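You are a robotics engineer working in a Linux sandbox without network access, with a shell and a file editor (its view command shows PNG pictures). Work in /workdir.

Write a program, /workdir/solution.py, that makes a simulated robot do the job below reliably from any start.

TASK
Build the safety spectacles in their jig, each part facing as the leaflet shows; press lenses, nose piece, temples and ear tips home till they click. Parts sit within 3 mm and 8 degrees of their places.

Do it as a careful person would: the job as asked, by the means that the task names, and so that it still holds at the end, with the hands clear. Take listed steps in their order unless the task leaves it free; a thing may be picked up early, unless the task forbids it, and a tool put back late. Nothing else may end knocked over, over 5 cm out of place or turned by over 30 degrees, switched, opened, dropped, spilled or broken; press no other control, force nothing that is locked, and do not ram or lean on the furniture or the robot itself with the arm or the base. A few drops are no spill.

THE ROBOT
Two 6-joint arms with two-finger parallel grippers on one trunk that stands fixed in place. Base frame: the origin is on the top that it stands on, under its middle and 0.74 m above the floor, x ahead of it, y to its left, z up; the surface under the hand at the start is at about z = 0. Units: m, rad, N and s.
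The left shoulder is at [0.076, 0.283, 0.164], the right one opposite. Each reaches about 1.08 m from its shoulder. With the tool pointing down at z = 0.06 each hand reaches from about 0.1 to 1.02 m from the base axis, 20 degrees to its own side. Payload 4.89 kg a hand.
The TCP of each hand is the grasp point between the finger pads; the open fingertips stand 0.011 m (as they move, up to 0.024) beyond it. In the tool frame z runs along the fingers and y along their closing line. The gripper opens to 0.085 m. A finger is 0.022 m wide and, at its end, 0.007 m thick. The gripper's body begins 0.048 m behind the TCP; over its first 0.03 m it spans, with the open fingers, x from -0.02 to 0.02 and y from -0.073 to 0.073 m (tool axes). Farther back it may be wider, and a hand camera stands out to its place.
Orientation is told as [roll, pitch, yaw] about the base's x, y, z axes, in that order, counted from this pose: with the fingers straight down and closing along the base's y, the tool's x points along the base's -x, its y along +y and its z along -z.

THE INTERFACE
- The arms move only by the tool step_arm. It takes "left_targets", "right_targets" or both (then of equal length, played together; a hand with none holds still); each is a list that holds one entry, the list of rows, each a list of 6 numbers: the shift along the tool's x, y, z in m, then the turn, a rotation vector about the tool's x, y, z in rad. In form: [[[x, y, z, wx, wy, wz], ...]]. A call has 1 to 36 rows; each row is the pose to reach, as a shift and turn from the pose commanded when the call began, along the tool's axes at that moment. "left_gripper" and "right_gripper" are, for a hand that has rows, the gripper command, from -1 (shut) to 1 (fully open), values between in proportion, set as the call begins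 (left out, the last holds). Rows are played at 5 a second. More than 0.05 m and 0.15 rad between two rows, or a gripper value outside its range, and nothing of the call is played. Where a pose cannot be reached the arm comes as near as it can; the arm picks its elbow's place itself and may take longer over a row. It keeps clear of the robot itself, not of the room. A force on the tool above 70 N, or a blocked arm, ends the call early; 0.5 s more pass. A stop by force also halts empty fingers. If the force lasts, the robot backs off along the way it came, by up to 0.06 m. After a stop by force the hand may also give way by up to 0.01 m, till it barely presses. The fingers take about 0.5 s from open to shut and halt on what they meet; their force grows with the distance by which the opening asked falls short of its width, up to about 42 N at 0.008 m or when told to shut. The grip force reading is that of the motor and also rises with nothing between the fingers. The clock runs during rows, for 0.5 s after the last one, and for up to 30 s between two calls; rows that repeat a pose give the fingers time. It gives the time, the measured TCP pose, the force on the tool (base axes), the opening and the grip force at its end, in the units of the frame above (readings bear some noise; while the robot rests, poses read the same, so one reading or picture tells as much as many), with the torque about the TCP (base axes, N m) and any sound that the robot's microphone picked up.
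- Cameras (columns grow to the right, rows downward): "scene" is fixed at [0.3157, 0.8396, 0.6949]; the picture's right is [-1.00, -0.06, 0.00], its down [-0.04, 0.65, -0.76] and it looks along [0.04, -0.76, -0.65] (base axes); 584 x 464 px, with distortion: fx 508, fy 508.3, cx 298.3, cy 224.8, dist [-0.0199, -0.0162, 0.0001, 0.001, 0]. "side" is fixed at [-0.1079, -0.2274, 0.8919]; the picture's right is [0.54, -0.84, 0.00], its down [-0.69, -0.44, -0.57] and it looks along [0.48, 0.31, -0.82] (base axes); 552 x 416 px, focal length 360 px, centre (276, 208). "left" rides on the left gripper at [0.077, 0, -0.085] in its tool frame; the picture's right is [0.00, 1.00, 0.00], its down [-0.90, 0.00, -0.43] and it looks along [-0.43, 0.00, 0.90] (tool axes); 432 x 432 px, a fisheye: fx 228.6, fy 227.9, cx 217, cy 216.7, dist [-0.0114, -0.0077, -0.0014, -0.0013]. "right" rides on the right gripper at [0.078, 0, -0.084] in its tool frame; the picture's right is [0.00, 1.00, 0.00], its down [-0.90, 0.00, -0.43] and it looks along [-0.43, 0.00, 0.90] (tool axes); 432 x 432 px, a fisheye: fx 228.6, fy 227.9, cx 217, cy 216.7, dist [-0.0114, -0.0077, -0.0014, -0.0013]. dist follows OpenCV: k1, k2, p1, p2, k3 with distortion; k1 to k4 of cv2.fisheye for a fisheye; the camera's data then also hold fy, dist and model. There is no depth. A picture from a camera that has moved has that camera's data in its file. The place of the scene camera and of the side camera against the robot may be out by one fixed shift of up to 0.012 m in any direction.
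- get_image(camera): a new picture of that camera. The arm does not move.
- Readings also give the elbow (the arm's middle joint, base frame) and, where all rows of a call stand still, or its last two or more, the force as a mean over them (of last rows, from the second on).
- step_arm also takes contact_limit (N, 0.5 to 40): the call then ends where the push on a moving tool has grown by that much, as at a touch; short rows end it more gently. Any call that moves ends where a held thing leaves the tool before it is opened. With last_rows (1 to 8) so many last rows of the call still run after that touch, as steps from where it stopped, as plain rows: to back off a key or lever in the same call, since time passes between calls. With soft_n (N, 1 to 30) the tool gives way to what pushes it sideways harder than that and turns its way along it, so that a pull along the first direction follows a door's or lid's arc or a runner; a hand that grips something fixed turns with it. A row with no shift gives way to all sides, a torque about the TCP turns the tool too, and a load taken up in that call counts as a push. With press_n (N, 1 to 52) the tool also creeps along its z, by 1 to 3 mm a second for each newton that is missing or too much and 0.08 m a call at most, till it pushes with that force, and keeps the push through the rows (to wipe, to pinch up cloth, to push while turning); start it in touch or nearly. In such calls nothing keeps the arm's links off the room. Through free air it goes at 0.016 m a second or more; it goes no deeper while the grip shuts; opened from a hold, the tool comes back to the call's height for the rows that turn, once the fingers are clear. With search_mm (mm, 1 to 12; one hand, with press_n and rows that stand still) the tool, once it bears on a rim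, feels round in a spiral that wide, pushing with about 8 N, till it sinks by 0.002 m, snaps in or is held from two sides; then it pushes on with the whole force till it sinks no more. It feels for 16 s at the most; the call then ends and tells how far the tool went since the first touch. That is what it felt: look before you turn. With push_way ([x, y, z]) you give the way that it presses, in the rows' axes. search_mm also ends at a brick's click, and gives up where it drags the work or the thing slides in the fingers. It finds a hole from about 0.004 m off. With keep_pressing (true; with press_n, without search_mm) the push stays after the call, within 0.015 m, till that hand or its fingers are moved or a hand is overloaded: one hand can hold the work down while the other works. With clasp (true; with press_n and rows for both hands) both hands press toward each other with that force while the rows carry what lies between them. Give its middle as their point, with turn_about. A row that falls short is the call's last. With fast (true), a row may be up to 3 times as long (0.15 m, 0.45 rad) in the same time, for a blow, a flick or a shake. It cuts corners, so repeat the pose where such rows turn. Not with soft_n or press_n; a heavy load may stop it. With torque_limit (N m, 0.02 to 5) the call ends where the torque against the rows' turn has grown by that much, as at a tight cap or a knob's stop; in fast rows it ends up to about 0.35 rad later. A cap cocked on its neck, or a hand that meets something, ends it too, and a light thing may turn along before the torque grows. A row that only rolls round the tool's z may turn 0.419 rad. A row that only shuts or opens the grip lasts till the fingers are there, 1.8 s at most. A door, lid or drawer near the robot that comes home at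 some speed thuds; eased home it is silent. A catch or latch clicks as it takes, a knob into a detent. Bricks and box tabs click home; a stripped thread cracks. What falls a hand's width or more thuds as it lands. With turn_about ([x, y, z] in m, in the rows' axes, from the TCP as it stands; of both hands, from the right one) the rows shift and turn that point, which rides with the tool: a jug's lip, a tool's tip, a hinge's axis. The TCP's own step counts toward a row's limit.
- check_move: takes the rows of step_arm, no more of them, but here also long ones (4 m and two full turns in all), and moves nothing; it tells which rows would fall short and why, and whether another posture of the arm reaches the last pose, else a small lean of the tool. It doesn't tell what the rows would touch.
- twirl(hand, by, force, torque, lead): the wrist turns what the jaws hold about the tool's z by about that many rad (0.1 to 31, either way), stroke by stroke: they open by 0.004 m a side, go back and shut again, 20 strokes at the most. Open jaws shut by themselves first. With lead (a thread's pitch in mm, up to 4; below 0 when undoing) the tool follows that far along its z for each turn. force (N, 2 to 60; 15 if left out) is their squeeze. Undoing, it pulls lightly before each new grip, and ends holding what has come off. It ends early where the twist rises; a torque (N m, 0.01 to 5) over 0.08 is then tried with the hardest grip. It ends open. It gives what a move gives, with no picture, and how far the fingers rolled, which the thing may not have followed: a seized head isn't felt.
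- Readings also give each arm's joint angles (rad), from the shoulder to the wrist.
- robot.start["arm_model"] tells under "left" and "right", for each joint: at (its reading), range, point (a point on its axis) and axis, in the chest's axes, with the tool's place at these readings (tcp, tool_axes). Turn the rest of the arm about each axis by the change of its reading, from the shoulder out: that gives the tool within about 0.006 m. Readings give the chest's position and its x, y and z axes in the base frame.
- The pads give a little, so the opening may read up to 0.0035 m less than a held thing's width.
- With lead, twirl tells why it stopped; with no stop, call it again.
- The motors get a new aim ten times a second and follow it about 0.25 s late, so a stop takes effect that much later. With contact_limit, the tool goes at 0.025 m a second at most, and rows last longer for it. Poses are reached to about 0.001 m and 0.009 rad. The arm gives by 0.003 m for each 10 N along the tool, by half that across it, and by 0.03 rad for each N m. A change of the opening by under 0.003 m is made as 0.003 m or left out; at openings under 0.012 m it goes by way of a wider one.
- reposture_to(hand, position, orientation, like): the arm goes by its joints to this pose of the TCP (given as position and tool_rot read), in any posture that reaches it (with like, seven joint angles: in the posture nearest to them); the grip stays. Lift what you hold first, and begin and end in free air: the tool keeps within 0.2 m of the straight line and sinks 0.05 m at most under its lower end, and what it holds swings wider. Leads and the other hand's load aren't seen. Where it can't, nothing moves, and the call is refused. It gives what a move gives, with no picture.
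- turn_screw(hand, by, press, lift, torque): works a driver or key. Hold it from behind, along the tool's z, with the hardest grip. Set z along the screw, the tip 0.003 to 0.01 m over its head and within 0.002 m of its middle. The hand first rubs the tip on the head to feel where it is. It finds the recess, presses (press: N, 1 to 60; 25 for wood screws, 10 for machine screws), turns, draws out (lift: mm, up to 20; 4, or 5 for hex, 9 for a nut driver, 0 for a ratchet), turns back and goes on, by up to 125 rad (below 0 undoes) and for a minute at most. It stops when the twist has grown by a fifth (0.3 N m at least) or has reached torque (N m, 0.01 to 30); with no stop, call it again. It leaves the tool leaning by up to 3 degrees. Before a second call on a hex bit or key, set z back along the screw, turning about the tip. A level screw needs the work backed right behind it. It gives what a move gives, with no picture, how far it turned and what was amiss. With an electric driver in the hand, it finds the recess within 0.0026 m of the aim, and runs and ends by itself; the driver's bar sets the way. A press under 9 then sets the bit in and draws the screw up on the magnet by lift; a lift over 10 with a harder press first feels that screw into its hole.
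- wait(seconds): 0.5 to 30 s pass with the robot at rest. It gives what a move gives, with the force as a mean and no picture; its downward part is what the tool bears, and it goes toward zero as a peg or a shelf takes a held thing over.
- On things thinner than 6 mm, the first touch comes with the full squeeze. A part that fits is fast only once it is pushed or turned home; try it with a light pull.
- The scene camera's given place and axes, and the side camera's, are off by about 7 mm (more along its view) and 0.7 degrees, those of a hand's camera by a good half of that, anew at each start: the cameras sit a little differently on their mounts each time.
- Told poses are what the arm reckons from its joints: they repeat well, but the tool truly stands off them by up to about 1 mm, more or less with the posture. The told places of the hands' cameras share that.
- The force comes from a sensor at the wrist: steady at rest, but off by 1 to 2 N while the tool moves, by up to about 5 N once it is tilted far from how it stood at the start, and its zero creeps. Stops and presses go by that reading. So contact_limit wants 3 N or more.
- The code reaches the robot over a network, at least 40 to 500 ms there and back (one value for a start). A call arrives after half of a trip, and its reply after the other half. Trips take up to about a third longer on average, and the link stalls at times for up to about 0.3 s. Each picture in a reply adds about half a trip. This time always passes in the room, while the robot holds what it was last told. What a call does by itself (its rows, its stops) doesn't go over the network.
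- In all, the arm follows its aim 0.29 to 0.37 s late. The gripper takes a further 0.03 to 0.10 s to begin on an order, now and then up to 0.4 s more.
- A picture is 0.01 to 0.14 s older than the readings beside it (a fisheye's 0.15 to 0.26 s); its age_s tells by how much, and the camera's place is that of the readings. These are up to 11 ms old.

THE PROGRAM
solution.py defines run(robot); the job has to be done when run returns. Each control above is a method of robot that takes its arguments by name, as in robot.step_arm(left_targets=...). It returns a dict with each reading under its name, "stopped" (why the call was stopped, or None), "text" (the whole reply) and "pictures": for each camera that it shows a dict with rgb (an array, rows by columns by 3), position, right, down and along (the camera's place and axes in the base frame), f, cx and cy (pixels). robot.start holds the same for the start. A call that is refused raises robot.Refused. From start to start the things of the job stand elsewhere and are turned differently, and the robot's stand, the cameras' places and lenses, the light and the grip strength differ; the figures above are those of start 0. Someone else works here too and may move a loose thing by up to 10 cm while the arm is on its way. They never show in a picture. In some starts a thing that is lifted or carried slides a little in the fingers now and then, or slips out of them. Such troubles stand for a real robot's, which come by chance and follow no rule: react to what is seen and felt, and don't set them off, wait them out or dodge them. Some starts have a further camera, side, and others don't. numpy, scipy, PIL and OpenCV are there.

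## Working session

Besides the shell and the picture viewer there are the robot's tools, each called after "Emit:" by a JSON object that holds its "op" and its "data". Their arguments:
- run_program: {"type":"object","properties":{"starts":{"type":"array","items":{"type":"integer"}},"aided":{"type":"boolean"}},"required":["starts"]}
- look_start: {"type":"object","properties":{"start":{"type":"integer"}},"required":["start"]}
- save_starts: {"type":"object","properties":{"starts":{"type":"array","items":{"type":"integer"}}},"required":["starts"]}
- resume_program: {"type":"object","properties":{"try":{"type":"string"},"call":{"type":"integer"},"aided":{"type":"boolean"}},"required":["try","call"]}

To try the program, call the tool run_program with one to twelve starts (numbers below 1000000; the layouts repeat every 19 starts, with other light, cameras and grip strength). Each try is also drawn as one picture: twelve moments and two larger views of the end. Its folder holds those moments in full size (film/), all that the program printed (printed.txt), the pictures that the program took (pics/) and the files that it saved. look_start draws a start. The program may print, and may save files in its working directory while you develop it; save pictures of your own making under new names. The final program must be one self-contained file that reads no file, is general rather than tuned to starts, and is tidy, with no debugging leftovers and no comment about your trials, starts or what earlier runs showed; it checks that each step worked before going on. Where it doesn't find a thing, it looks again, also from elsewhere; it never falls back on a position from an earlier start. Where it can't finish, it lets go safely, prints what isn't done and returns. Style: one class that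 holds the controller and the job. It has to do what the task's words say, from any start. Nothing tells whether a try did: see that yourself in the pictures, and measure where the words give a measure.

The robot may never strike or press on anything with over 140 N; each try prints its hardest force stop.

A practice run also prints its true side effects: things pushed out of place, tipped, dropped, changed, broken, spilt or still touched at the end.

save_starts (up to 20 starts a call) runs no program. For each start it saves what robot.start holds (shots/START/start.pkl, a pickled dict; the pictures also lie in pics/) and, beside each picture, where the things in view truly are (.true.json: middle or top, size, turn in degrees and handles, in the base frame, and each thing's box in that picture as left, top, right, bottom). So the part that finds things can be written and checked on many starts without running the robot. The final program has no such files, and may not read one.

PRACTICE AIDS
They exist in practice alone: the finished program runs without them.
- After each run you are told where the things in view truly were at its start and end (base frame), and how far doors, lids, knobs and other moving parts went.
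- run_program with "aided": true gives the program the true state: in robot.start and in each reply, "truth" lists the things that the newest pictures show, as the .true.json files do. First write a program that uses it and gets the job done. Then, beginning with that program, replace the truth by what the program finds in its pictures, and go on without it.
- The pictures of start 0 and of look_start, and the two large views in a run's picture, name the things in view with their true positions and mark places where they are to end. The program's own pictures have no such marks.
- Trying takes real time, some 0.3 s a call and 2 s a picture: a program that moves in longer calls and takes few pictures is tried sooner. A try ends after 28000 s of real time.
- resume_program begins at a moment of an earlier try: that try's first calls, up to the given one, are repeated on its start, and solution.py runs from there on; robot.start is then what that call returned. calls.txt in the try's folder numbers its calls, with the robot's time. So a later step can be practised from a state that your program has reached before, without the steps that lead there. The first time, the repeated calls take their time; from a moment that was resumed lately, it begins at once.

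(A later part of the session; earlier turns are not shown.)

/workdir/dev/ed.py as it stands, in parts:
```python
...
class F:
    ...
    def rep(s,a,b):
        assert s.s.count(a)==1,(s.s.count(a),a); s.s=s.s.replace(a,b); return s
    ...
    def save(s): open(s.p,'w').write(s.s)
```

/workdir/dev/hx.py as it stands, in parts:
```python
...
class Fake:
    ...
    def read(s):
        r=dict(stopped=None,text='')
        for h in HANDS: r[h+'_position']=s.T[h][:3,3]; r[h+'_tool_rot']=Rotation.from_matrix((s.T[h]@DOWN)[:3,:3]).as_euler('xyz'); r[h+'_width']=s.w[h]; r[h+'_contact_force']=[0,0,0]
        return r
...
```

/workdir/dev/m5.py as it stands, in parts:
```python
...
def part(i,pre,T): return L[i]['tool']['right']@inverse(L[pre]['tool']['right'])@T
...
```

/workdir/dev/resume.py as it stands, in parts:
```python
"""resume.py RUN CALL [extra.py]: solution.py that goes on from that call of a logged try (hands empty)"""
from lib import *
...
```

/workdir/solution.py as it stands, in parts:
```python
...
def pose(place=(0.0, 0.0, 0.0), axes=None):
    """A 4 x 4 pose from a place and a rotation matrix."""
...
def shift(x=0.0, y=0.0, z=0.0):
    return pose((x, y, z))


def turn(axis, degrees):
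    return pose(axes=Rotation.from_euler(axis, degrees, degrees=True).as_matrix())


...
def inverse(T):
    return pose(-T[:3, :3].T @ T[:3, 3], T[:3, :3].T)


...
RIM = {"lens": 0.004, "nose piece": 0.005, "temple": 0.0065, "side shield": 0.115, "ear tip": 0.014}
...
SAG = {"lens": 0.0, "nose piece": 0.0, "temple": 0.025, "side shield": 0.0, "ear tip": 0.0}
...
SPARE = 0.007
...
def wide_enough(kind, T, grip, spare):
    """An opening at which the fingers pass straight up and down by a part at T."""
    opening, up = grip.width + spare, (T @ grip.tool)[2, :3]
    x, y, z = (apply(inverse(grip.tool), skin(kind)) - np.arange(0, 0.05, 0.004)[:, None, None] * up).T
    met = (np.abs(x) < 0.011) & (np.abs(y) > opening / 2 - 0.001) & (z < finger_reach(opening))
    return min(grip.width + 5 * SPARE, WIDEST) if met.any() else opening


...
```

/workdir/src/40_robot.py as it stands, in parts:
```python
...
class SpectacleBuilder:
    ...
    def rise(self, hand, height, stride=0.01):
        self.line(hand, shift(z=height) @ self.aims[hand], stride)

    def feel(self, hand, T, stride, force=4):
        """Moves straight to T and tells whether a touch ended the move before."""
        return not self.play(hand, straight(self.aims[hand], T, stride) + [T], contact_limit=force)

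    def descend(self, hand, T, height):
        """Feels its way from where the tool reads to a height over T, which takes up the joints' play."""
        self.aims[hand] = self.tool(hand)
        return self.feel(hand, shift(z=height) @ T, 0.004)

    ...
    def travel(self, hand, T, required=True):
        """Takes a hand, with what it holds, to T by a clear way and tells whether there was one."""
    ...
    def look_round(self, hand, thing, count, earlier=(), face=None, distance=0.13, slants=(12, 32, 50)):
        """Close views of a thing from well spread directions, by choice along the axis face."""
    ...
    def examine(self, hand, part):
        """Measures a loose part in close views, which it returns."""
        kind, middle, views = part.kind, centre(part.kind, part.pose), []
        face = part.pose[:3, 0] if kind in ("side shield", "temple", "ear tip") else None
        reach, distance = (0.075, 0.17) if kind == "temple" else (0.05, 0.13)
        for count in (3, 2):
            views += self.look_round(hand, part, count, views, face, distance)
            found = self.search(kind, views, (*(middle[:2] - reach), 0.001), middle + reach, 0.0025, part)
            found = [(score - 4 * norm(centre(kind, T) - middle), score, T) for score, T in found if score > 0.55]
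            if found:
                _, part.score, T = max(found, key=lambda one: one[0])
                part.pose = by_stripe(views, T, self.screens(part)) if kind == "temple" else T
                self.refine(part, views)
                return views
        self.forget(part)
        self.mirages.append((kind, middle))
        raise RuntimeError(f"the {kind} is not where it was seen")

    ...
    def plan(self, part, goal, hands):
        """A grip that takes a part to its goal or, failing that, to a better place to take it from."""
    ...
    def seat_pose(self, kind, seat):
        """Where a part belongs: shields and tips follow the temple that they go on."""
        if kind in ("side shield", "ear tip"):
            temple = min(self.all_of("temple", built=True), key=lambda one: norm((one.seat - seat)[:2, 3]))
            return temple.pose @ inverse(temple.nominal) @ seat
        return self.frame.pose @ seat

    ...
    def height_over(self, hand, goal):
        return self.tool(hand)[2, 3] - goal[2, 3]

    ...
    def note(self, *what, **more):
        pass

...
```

```bash
cd /workdir; sed -n 761,1000p src/40_robot.py; cat dev/wrap.py
```

```text
        """Pushes down harder and harder till a click is heard, then takes the push off again by feel."""
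        start, idle = self.aims[hand], self.force(hand)

        def push():
            return self.force(hand) - idle

        depth = travel + 0.004
        while not self.snapped and depth < travel + 0.03 and push() < most:
            deeper = shift(z=-depth) @ start
            if not self.play(hand, straight(self.aims[hand], deeper, 0.002) + [deeper]):
                break
            depth += min(0.003, (most + 5 - push()) * 0.0003)
        self.note("press", push=push(), sunk=self.height_over(hand, start))
        for _ in range(5):
            if push() > 3:
                self.play(hand, [shift(z=0.00025 * push()) @ self.aims[hand]] * 2)
        self.aims[hand] = self.tool(hand)

    def press_on_top(self, hand, part):
        """Presses a part that lies in its seat with the shut fingers, held as upright as there is room for."""
        top, space = apply(part.pose, (0, 0, skin(part.kind)[:, 2].max())), self.space(hand, part)
        yaw = np.degrees(np.arctan2(-self.aims[hand][0, 1], self.aims[hand][1, 1]))
        self.set_fingers(hand, 0.0)
        for lean, swivel in itertools.product((0, 10, -10, 20, -20), (0, 45, -45, 90, -90, 180)):
            target = hand_pose(top, yaw + swivel, lean) @ shift(z=-finger_reach(0.0))
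            above = shift(z=0.012) @ target
            if self.passable(space, shift(z=0.002) @ target, 0.0, 0.03) and self.travel(hand, above, required=False):
                for _ in range(3):
                    self.feel(hand, shift(z=-0.004) @ target, 0.001)
                    self.press(hand, CATCH[part.kind])
                    self.line(hand, above, 0.008)
                    if self.snapped:
                        break
                return self.rise(hand, 0.03)

    def peck(self, goal, rim, spots):
        """Lowers the held part on one spot after another round goal; yields the height at which it stops."""
        hand, highest, depth = self.held.hand, rim, 0.021 if self.held.part.kind == "ear tip" else 0.013
        along = goal[:3, 1] * [1, 1, 0] / norm(goal[:2, 1])
        for number, (u, v) in enumerate(spots):
            spot = shift(*(u * np.cross(along, (0, 0, 1)) + v * along) * MM) @ goal
            if number:
                above = shift(z=highest + 0.004) @ spot
                self.play(hand, straight(self.aims[hand], shift(z=(above - self.aims[hand])[2, 3]) @ self.aims[hand],
                                         0.003) + [above] * 2)
            if number or not self.descend(hand, goal, rim + 0.004):
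                self.feel(hand, shift(z=rim - depth) @ spot, 0.001)
            self.note("peck", u=u * MM, v=v * MM, height=self.height_over(hand, goal))
            highest = max(highest, self.height_over(hand, goal))
            yield self.height_over(hand, goal)

    def find_mouth(self, goal, spots, limit):
        """Feels for the mouth of its seat with the held part, and gives the goal as it lies under that.

        At a touch more than limit over the rim, or with no spot left, it gives None.
        """
        hand, kind, highest = self.held.hand, self.held.part.kind, 0.0
        mouth = shift(*self.frame.pose[:3, 1] * 0.0026 * (kind == "side shield")) @ goal
        for height in self.peck(mouth, RIM[kind], spots):
            if self.snapped or -0.005 < height < max(INSIDE[kind], highest - 0.003):
                return shift(*(self.aims[hand] - mouth)[:2, 3]) @ goal
            if height > RIM[kind] + limit:
                break
            highest = max(highest, height)
        return None

    def insert(self, seat):
        """Takes the held part home, by sight and by touch; the other hand helps to look if that fails."""
        hand, kind = self.held.hand, self.held.part.kind
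        for attempt, (count, limit, force) in enumerate(((7, 0.008, 35), (12, 0.008, 50), (len(PECKS), 0.04, 50))):
            if attempt and kind in ("temple", "side shield"):
                self.watch(seat)
            goal = self.find_mouth(self.line_up(seat), PECKS[:count], limit)
            if goal is not None and self.push_in(goal, force):
                return self.finish(seat)
            self.rise(hand, 0.02, 0.003)
        raise RuntimeError(f"the {kind} does not go in")

    def push_in(self, goal, force=50):
        """Takes the held part on from the mouth of its seat, and tells whether the fingers are to let go.

        A shield or a tip that is on its temple is let go of even if it sticks: a pull would lift the frame.
        """
        plan = self.held
        hand, kind = plan.hand, plan.part.kind
        if kind == "side shield":
            if not any(self.feel(hand, shift(z=height) @ goal, 0.005, 10) for height in (0.075, plan.short + 0.005)
                       if self.height_over(hand, goal) > height):
                self.feel(hand, shift(z=plan.short - 0.002) @ goal, 0.001, 6)
            self.note("slide", height=self.height_over(hand, goal))
        elif kind not in STANDING:
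            self.press(hand, CATCH[kind], force)
        entered = -0.005 < self.height_over(hand, goal) < INSIDE[kind] + 0.002 * (kind == "side shield")
        return self.snapped or kind in ("lens", "nose piece") or kind != "temple" and entered

    def finish(self, seat):
        """Lets go of the part in its seat, presses it if it has not clicked yet, and checks that it sits there."""
        hand, part = self.held.hand, self.held.part
        self.let_go({"lens": 0.015, "temple": 0.065}.get(part.kind, 0.045))
        part.pose = self.seat_pose(part.kind, seat)
        if part.kind in ("lens", "nose piece") and not self.snapped:
            self.press_on_top(hand, part)
        if part.kind == "side shield":
            self.examine(hand, part)
            self.note("shield", SimpleNamespace(pose=part.pose, support=part.score, count=0),
                      SimpleNamespace(kind=part.kind, pose=self.seat_pose(part.kind, seat)))
            if not self.in_mouth(part, seat, 0.0045):
                raise RuntimeError("the side shield is not down on its temple")
        elif not self.snapped:
            raise RuntimeError(f"the {part.kind} did not click")
        self.count_in(hand, part, seat)

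    def in_mouth(self, part, seat, height):
        """Whether a part lies in line with its seat and at most a height over it."""
        off = inverse(self.seat_pose(part.kind, seat)) @ part.pose
        return norm(off[:2, 3]) < 0.004 and off[2, 3] < height and gap(off, np.eye(4))[1] < 20

    def count_in(self, hand, part, seat):
        """Takes a part as built in. A temple is measured, for the parts that go on it."""
        part.pose = self.seat_pose(part.kind, seat)
        part.nominal, part.seat = seat, inverse(self.frame.pose) @ part.pose
        if part.kind == "temple":
            views = self.look_round(hand, part, 2, (), part.pose[:3, 0], 0.17)
            self.place_frame(self.fit_frame(views))
            found = fit(SHAPES["temple"], "striped", part.pose, views,
                        freedom(part.pose, (0.2, 0.2, 0.3, 0.5, 0.5, 0.5)), self.screens(part), (5, 3, 2))
            self.note("temple", found, part)
            part.pose, part.seat = found.pose, inverse(self.frame.pose) @ found.pose

    def note(self, *what, **more):
        pass

    # ------------------------------------------------------------ the job

    def choose_part(self, kind):
        """The loose part to take next: one that lies in the way, or the one that leaves its twin the shorter way."""
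        seats = [self.frame.pose @ other for step, other in self.steps_left() if step == kind]
        points, loose = skin(kind)[::9], self.all_of(kind, built=False)
        if not loose:
            raise RuntimeError(f"no {kind} is to be seen")
        return min(loose, key=lambda part: norm((part.pose - seats[0])[:3, 3]) - norm((part.pose - seats[-1])[:3, 3])
                   + 30 * cdist(apply(part.pose, points), apply(seats[0], points)).min(initial=0.04)
                   + (part.score < 0.6))

    def do_step(self, kind, seat):
        """Builds one part in, by way of other places on the table if it lies awkwardly."""
        self.snapped, self.refused = False, []
        part, looker, views = self.choose_part(kind), None, []
        for _ in range(16):
            goal = self.seat_pose(kind, seat)
            hands = sorted(HANDS, key=lambda hand: norm(self.arms[hand].base - (part.pose + goal)[:3, 3] / 2)
                           - (hand == looker))
            plan = self.plan(part, goal, hands)
            hand = plan.hand if plan else hands[0]
            if hand != looker:
                self.park(OTHER[hand], part)
                looker, views = hand, self.examine(hand, part)
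                if kind == "side shield" and self.in_mouth(part, seat, 0.0045):
                    return self.count_in(hand, part, seat)
            elif plan is None:
                if not self.shove(part):
                    break
                looker = None
            elif self.confirm(plan):
                self.note("plan", plan, part)
                waiting = plan.building and gap(plan.end, goal)[1] < 90 and self.in_mouth(part, seat, INSIDE[kind])
                self.last_look(plan, views)
                self.pick(plan)
                if waiting:
                    self.line(hand, shift(z=self.height_over(hand, goal @ plan.tool)) @ goal @ plan.tool, 0.002)
                    if self.push_in(goal @ plan.tool):
                        return self.finish(seat)
                self.lift()
                if plan.building:
                    return self.insert(seat if gap(plan.end, goal)[1] < 90 else seat @ turn("z", 180))
                self.set_down(plan.end)
                looker = None
        raise RuntimeError(f"no grip takes the {kind} to its seat")

    def put_back(self):
        """Puts a held part back where it came from or, failing that, down where it is."""
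        try:
            self.set_down(self.held.origin)
        except RuntimeError:
            if self.held:
                self.feel(self.held.hand, shift(z=-0.3) @ self.aims[self.held.hand], 0.004)
                self.let_go(0.05)

    def clear_away(self):
        """Empties both hands and takes them out of the way."""
        if self.held:
            self.put_back()
        for hand in sorted(HANDS, key=lambda hand: -self.aims[hand][2, 3]):
            if gap(self.aims[hand], PARKED[hand])[0] > 0.02 and not self.travel(hand, PARKED[hand], required=False):
                self.feel(hand, shift(z=np.clip(0.25 - self.aims[hand][2, 3], 0.01, 0.1)) @ self.aims[hand], 0.005, 10)
                self.park(hand)

    def steps_left(self):
        return STEPS[len(self.all_of(*HOLDS, built=True)):]

    def build(self):
        """Does the leaflet's steps in their order, and takes stock of the table again after any trouble."""
        troubles, known, stale, seated = 0, False, False, None
        while troubles < PATIENCE and seated is None:
            try:
                if not known:
                    self.get_bearings()
                elif stale:
                    self.clear_away()
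                    self.take_stock(self.overview())
                    self.look_closer()
                    self.seat_frame()
                known, stale = True, False
                while self.steps_left():
                    self.do_step(*self.steps_left()[0])
                seated = self.seat_frame()
            except Exception as trouble:
                self.note("trouble", trouble)
                print(trouble)
                troubles, stale = troubles + 1, True
        try:
            self.clear_away()
        except (RuntimeError, self.robot.Refused) as trouble:
            print(f"the hands are not parked: {trouble}")
        left = [kind for kind, _ in self.steps_left()] + ["frame flat in its jig"] * (not seated)
        print("not done: " + ", ".join(left) if left else "the spectacles are built")


def run(robot):
    SpectacleBuilder(robot).build()


# ======== development wrapper: logging only
import pickle, time, traceback
_NM={'safety lens':'lens','safety frame temple':'temple','safety frame front':'frame','temple holder':'holder'}
_F=open('notes.txt','w')
def _say(*a): print(*a,file=_F,flush=True)
class _Spy:
    rel=None; seen={}
    def __init__(s,robot): s.r=robot; s.start=robot.start; s.log=[]; s.truth=[]; s.n=0; s.b=None; s.Refused=robot.Refused; s.t=0; s.events=[]
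    def __getattr__(s,name):
        def call(**kw):
            was=kw
            if name=='step_arm': kw=_meddle(s,kw)
            r=getattr(s.r,name)(**kw)
            if kw is not was: r=dict(r,stopped='the held thing left the tool')
            s.n+=1; s.t=r.get('time',s.t)
            e=dict(n=s.n,call=name,kw=kw,read={k:v for k,v in r.items() if k not in('pictures','arm_model')})
            if name=='get_image':
                p=dict(r['pictures'][kw['camera']]); p['rgb']=cv2.imencode('.jpg',p['rgb'],[cv2.IMWRITE_JPEG_QUALITY,98,cv2.IMWRITE_JPEG_SAMPLING_FACTOR,cv2.IMWRITE_JPEG_SAMPLING_FACTOR_444])[1]; e['pic']=p; s.truth=r.get('truth') or []
                b=s.b; e['things']=[dict(vars(t)) for t in b.things]; e['mounts']=dict(b.mounts); e['clutter']=b.clutter; e['where']=[f.name for f in traceback.extract_stack()][-6:-1]
                e['held']=b.held and dict(kind=b.held.part.kind,tool=b.held.tool,hand=b.held.hand,width=b.held.width,index=[t is b.held.part for t in b.things].index(True))
            elif name=='check_move':
                if 'every row' not in r['text']: _say('   ?',s.n,r['text'][:170])
            else:
                ex=[l[:140] for l in r['text'].split('\n') if not l.startswith(('head pan','left_','right_','chest','time','left joints','right joints')) and 'changed by as much' not in l and l!='heard: snap' and 'stops so far' not in l]
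                if ex: _say('   !',s.n,ex)
                s.watch(r)
            s.log.append(e); return r
        return call
    def watch(s,r):
        b=s.b; tr=[x for x in r.get('truth') or [] if 'centre' in x]; mine=None
        if b.held:
            h=b.held.hand; T=pose(r[h+'_position'],Rotation.from_euler('xyz',r[h+'_tool_rot']).as_matrix())@DOWN
            P=T@inverse(b.held.tool); m=centre(b.held.part.kind,P)
            c=[x for x in tr if _NM.get(x['name'],x['name'])==b.held.part.kind]
            if c:
                mine=min(c,key=lambda x:norm(x['centre']-m)); rel=apply(inverse(T),mine['centre'])*1000
                if s.rel is not None and norm(rel-s.rel)>2: _say('   SLID',s.n,b.held.part.kind,np.round(rel-s.rel,1).tolist(),'y%d t%d'%((heading(P)-mine['yaw']+180)%360-180,tilt(P)-mine['tilt']),'w %.1f'%(r[h+'_width']*1000)); s.rel=rel; s.events.append('slid%d'%s.n)
                if s.rel is None: s.rel=rel
        else: s.rel=None
        now={}
        for x in tr: now.setdefault(x['name'],[]).append(x['centre'])
            old=s.seen.get(k)
            if old and len(old)==len(v) and not(b.held and _NM.get(k,k)==b.held.part.kind):
                for c in v:
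                    d=min(norm(np.subtract(c,o)) for o in old)
                    if d>0.0035: _say('   MOVED',s.n,k,'by %d to'%(d*1000),np.round(np.array(c)*1000).astype(int).tolist()); s.events.append('moved%d'%s.n)
        s.seen=now
_DROPS=[]
def _meddle(spy,kw):
    b=spy.b
    if not(b and b.held and b.held.part.kind in _DROPS and {'line_up','travel'}<={f.name for f in traceback.extract_stack()}): return kw
    _DROPS.remove(b.held.part.kind); h=b.held.hand; rows=kw[h+'_targets'][0]; n=1+int(len(rows)*np.random.default_rng(int(spy.t*100)).random())
    spy.r.step_arm(**{h+'_targets':[rows[:n]]}); spy.r.step_arm(**{h+'_targets':[[[0.]*6]*3],h+'_gripper':2*(b.held.width+.012)/WIDEST-1}); spy.n+=2
    spy.log+=[dict(spy.log[-1],n=spy.n-k) for k in (1,0)]; _say('   DROP TEST',spy.n)
    return {h+'_targets':[[[0.]*6]*3],h+'_gripper':-1}
def _err(spy,t):
    c=[x for x in spy.truth if _NM.get(x['name'],x['name'])==t.kind]
    if not c or t.kind not in HOLDS: return ''
    m=centre(t.kind,t.pose)-t.pose[:3,2]*(.003 if t.kind=='temple' else 0); x=min(c,key=lambda x:norm(x['centre']-m))
    return 'err %s y%d t%d'%(np.round((m-x['centre'])*1000,1).tolist(),round((heading(t.pose)-x['yaw']+180)%360-180),round(tilt(t.pose)-x['tilt']))
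def _note(self,tag,a=None,part=None,**more):
    spy=self.robot; o=' '.join('%s %.1f'%(k,v if k=='push' else v*1000) for k,v in more.items())
    if tag=='plan': o='%s %s lean %d/%d w %.1f open %.0f cost %.1f score %.2f %s %s'%(part.kind,a.hand,180-tilt(part.pose@a.tool),180-tilt(a.end@a.tool),a.width*1000,a.opening*1000,a.cost,part.score,'' if a.building else 'VIA TABLE',_err(spy,part))
    elif tag=='trouble': o='#### '+str(a)
    elif a is not None: o='sup %.2f n %d moved %s %s'%(a.support,a.count,np.round(between(part.pose,a.pose)*1000,1).tolist(),_err(spy,SimpleNamespace(kind=part.kind,pose=a.pose)))
    _say(' ' if tag!='plan' else '',spy.n,tag,o,'snap' if tag=='press' and self.snapped else '')
SpectacleBuilder.note=_note
_stock=SpectacleBuilder.gather
def _take(self,*a):
    _stock(self,*a); spy=self.robot; keep=spy.truth; spy.truth=[x for e in [e for e in spy.log if 'pic' in e][-8:] for x in e['read'].get('truth') or []][::-1]
    _say(spy.n,'stock',' | '.join('%s %.2f %s'%(t.kind[:4],t.score,_err(spy,t)[4:] or np.round(t.pose[:2,3]*1000).tolist()) for t in self.things if t.seat is None and t.kind in HOLDS),'clutter',len(self.clutter)); spy.truth=keep
SpectacleBuilder.gather=_take
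PATIENCE=5
def run(robot):
    spy=_Spy(robot); t0=time.time(); c0=time.process_time()
    try:
        spy.b=SpectacleBuilder(spy); spy.b.build()
    except Exception: print(traceback.format_exc()[-700:])
    pickle.dump(spy.log,open('log.pkl','wb'))
    print('END built %d calls %d sim %d real %d cpu %d'%(sum(t.seat is not None for t in spy.b.things),spy.n,spy.t,time.time()-t0,time.process_time()-c0),' '.join(spy.events[:6]))
```

```bash
cd /workdir; cp -r src src_040; awk 'length>120{print FILENAME": "FNR": "length": "$0}' src/*.py; cat dev/ed.py; cat dev/nt.sh dev/nq.sh; python -m pyflakes --version 2>&1 | head -1; python -m pylint --version 2>&1 | head -1
```

```text
src/40_robot.py: 341: 122:         """Takes as the loose parts the likeliest of the earlier (kind, score, pose) and of what views show in an area."""
src/40_robot.py: 483: 126:                     opening, release = (wide_enough(part.kind, T, grip, extra) for T, extra in ((start, spare), (end, SPARE)))
src/40_robot.py: 566: 127:         if self.descend(hand, target, 0.002 + 0.002 * plan.low) or self.feel(hand, shift(z=-0.003 * plan.low) @ target, 0.001):
src/40_robot.py: 709: 128:             T = pads @ pose(drop * down + aside * np.cross((0, 1, 0), down)) @ turn("y", angle) @ inverse(pads) @ plan.part.pose
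src/40_robot.py: 718: 122:         self.travel(plan.hand, shift(z=RIM[kind] + max(0.028, SAG[kind] + 0.02)) @ self.seat_pose(kind, seat) @ plan.tool)
"""tiny edit helper: f=F('src/..'); f.rep(a,b); f.cut(a,b,new); f.save()"""
class F:
    def __init__(s,p): s.p='/workdir/'+p; s.s=open(s.p).read()
    def rep(s,a,b):
        assert s.s.count(a)==1,(s.s.count(a),a); s.s=s.s.replace(a,b); return s
    def cut(s,a,b,new):
        assert s.s.count(a)==1,(s.s.count(a),a)
        i=s.s.index(a); j=s.s.index(b,i); s.s=s.s[:i]+new+s.s[j:]; return s
    def save(s): open(s.p,'w').write(s.s)
#!/bin/bash
# nt.sh RUN [from] [to]: short notes
awk -v a=${2:-0} -v b=${3:-99999} '{n=($1 ~ /^[0-9]+$/)?$1:($2=="TEST"?$3:$2); if(n+0>=a && n+0<=b) print}' /workdir/runs/$1/notes.txt | grep -v -E "\['head pan[^']*'\]| there | calib | slid | grip | frame sup 0.[3-9]| temple sup" | cut -c1-${W:-170}
#!/bin/bash
# nq.sh RUN a b: terse notes
./nt.sh "$@" | grep -v -E " stock | still | shield sup| slide " | awk '/ peck /{p=p" "$8; next} /SLID/{s++; if(s>2) next} !/SLID/{s=0} {if(p)print "   pecks"p; p=""; print}' | sed 's/  */ /g' | cut -c1-${W:-120}
python3.13: No module named pyflakes
python3.13: No module named pylint
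```

```bash
cd /workdir/dev; cat > /tmp/e.py <<'E'
from ed import F
f=F('src/40_robot.py')
f.rep('"""Takes as the loose parts the likeliest of the earlier (kind, score, pose) and of what views show in an area."""',
      '"""Takes as the loose parts the likeliest of what views show in an area and of earlier (kind, score, pose)."""')
f.rep('''                    opening, release = (wide_enough(part.kind, T, grip, extra) for T, extra in ((start, spare), (end, SPARE)))
''','''                    opening = wide_enough(part.kind, start, grip, spare)
                    release = wide_enough(part.kind, end, grip, SPARE)
''')
f.rep('''        if self.descend(hand, target, 0.002 + 0.002 * plan.low) or self.feel(hand, shift(z=-0.003 * plan.low) @ target, 0.001):
            if self.height_over(hand, target) > 0.002:
                self.rise(hand, height)
                raise RuntimeError(f"the fingers met something by the {part.kind}")
''','''        touched = (self.descend(hand, target, 0.002 + 0.002 * plan.low)
                   or self.feel(hand, shift(z=-0.003 * plan.low) @ target, 0.001))
        if touched and self.height_over(hand, target) > 0.002:
            self.rise(hand, height)
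            raise RuntimeError(f"the fingers met something by the {part.kind}")
''')
f.rep('''            T = pads @ pose(drop * down + aside * np.cross((0, 1, 0), down)) @ turn("y", angle) @ inverse(pads) @ plan.part.pose
''','''            slide = pose(drop * down + aside * np.cross((0, 1, 0), down)) @ turn("y", angle)
            T = pads @ slide @ inverse(pads) @ plan.part.pose
''')
f.rep('''        self.travel(plan.hand, shift(z=RIM[kind] + max(0.028, SAG[kind] + 0.02)) @ self.seat_pose(kind, seat) @ plan.tool)
''','''        height = RIM[kind] + max(0.028, SAG[kind] + 0.02)
        self.travel(plan.hand, shift(z=height) @ self.seat_pose(kind, seat) @ plan.tool)
''')
f.rep('''            views += self.look_round(hand, part, count, views, face, distance)
            found =''','''            views += self.look_round(hand, part, count, views, face, distance)
            if not views:
                break
            found =''')
f.save()
E
PYTHONPATH=$PYTHONPATH:. python /tmp/e.py
cat > build.sh <<'E'
#!/bin/bash
cd /workdir
if [ "$1" = final ]; then
python - <<'P'
import glob,re
s=''.join(open(f).read() for f in sorted(glob.glob('src/*.py')))
s=s.replace('''    def note(self, *what, **more):
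        pass

''','')
out=[];depth=0
for line in s.split('\n'):
    if depth or line.strip().startswith('self.note('):
        depth+=line.count('(')-line.count(')'); continue
    out.append(line)
s='\n'.join(out); assert 'note' not in s
open('solution.py','w').write(s)
P
else cat src/*.py dev/wrap.py > solution.py; fi
python -c "import ast;ast.parse(open('solution.py').read())"; wc -l solution.py
E
./build.sh final; awk 'length>120' ../solution.py; ./build.sh; export OMP_NUM_THREADS=1; (python hx.py 2 3 4 5 6 7 r1 r2 > /tmp/h1.txt 2>&1 &) ; python hx.py 8 9 10 13 18 d1 d2 2>&1 | tail; sleep 20; cat /tmp/h1.txt
```

```text
2015 solution.py
2119 solution.py
8 OK  9 rows 2121 calls 348 pics 74 cpu 35 lens:l0/0 lens:l0/0 nose:r15/0 temp:r0/0 temp:r0/0 side:r0/0^ side:r15/15^ ear :l15/15 ear :l0/0
9 OK  9 rows 2181 calls 349 pics 74 cpu 28 lens:l0/0 lens:l0/0 nose:r15/0 temp:r0/0 temp:r0/0 side:l0/0^ side:r15/15^ ear :r0/0 ear :r15/15
10 OK  9 rows 2262 calls 374 pics 78 cpu 35 lens:l0/0 lens:l0/0 nose:l15/0 temp:l0/0 temp:r0/0 side:l30/59(VIA) side:l0/0^ side:r0/0^ ear :r0/0 ear :r0/0
13 OK  9 rows 2207 calls 355 pics 74 cpu 30 lens:l0/0 lens:l0/0 nose:l15/0 temp:l0/0 temp:r0/0 side:l0/0^ side:r0/0^ ear :l0/0 ear :r0/0
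18 OK  9 rows 1993 calls 337 pics 74 cpu 27 lens:l0/0 lens:l0/0 nose:r15/0 temp:r0/0 temp:r0/0 side:r0/0^ side:r0/0^ ear :r0/0 ear :r0/0
d1 OK  9 rows 2259 calls 374 pics 78 cpu 31 lens:l0/0 lens:l0/0 nose:r45/45(VIA) nose:r0/0 temp:r0/0 temp:r0/0 side:l0/0^ side:l0/0^ ear :r0/0 ear :r0/0
d2 OK  9 rows 2560 calls 405 pics 82 cpu 37 lens:l0/0 lens:l0/0 nose:l15/0 temp:r0/0(VIA) temp:r30/59 temp:l0/0(VIA) temp:r44/45 side:l0/0^ side:l0/0^ ear :r0/0 ear :r0/0
2 OK  9 rows 2158 calls 350 pics 74 cpu 32 lens:l0/0 lens:l0/0 nose:l15/0 temp:r0/0 temp:r0/0 side:l0/0^ side:l0/0^ ear :r0/0 ear :r0/0
3 OK  9 rows 2096 calls 347 pics 74 cpu 31 lens:l0/0 lens:l0/0 nose:l15/0 temp:r0/0 temp:r0/0 side:l0/0^ side:l15/15^ ear :r0/0 ear :r0/0
4 OK  9 rows 2734 calls 418 pics 82 cpu 116 lens:r0/0 lens:r0/0 nose:l15/0 temp:l0/0 temp:r0/0 side:r15/14(VIA) side:l30/59(VIA) side:l0/0^ side:r0/0^ ear :r0/0 ear :l0/0
5 OK  9 rows 2697 calls 424 pics 82 cpu 50 lens:l0/0 lens:r0/0 nose:l15/0 temp:r0/0 temp:r0/0 side:l0/0(VIA) side:r30/59(VIA) side:l0/0^ side:l15/15^ ear :r0/0 ear :l0/0
```

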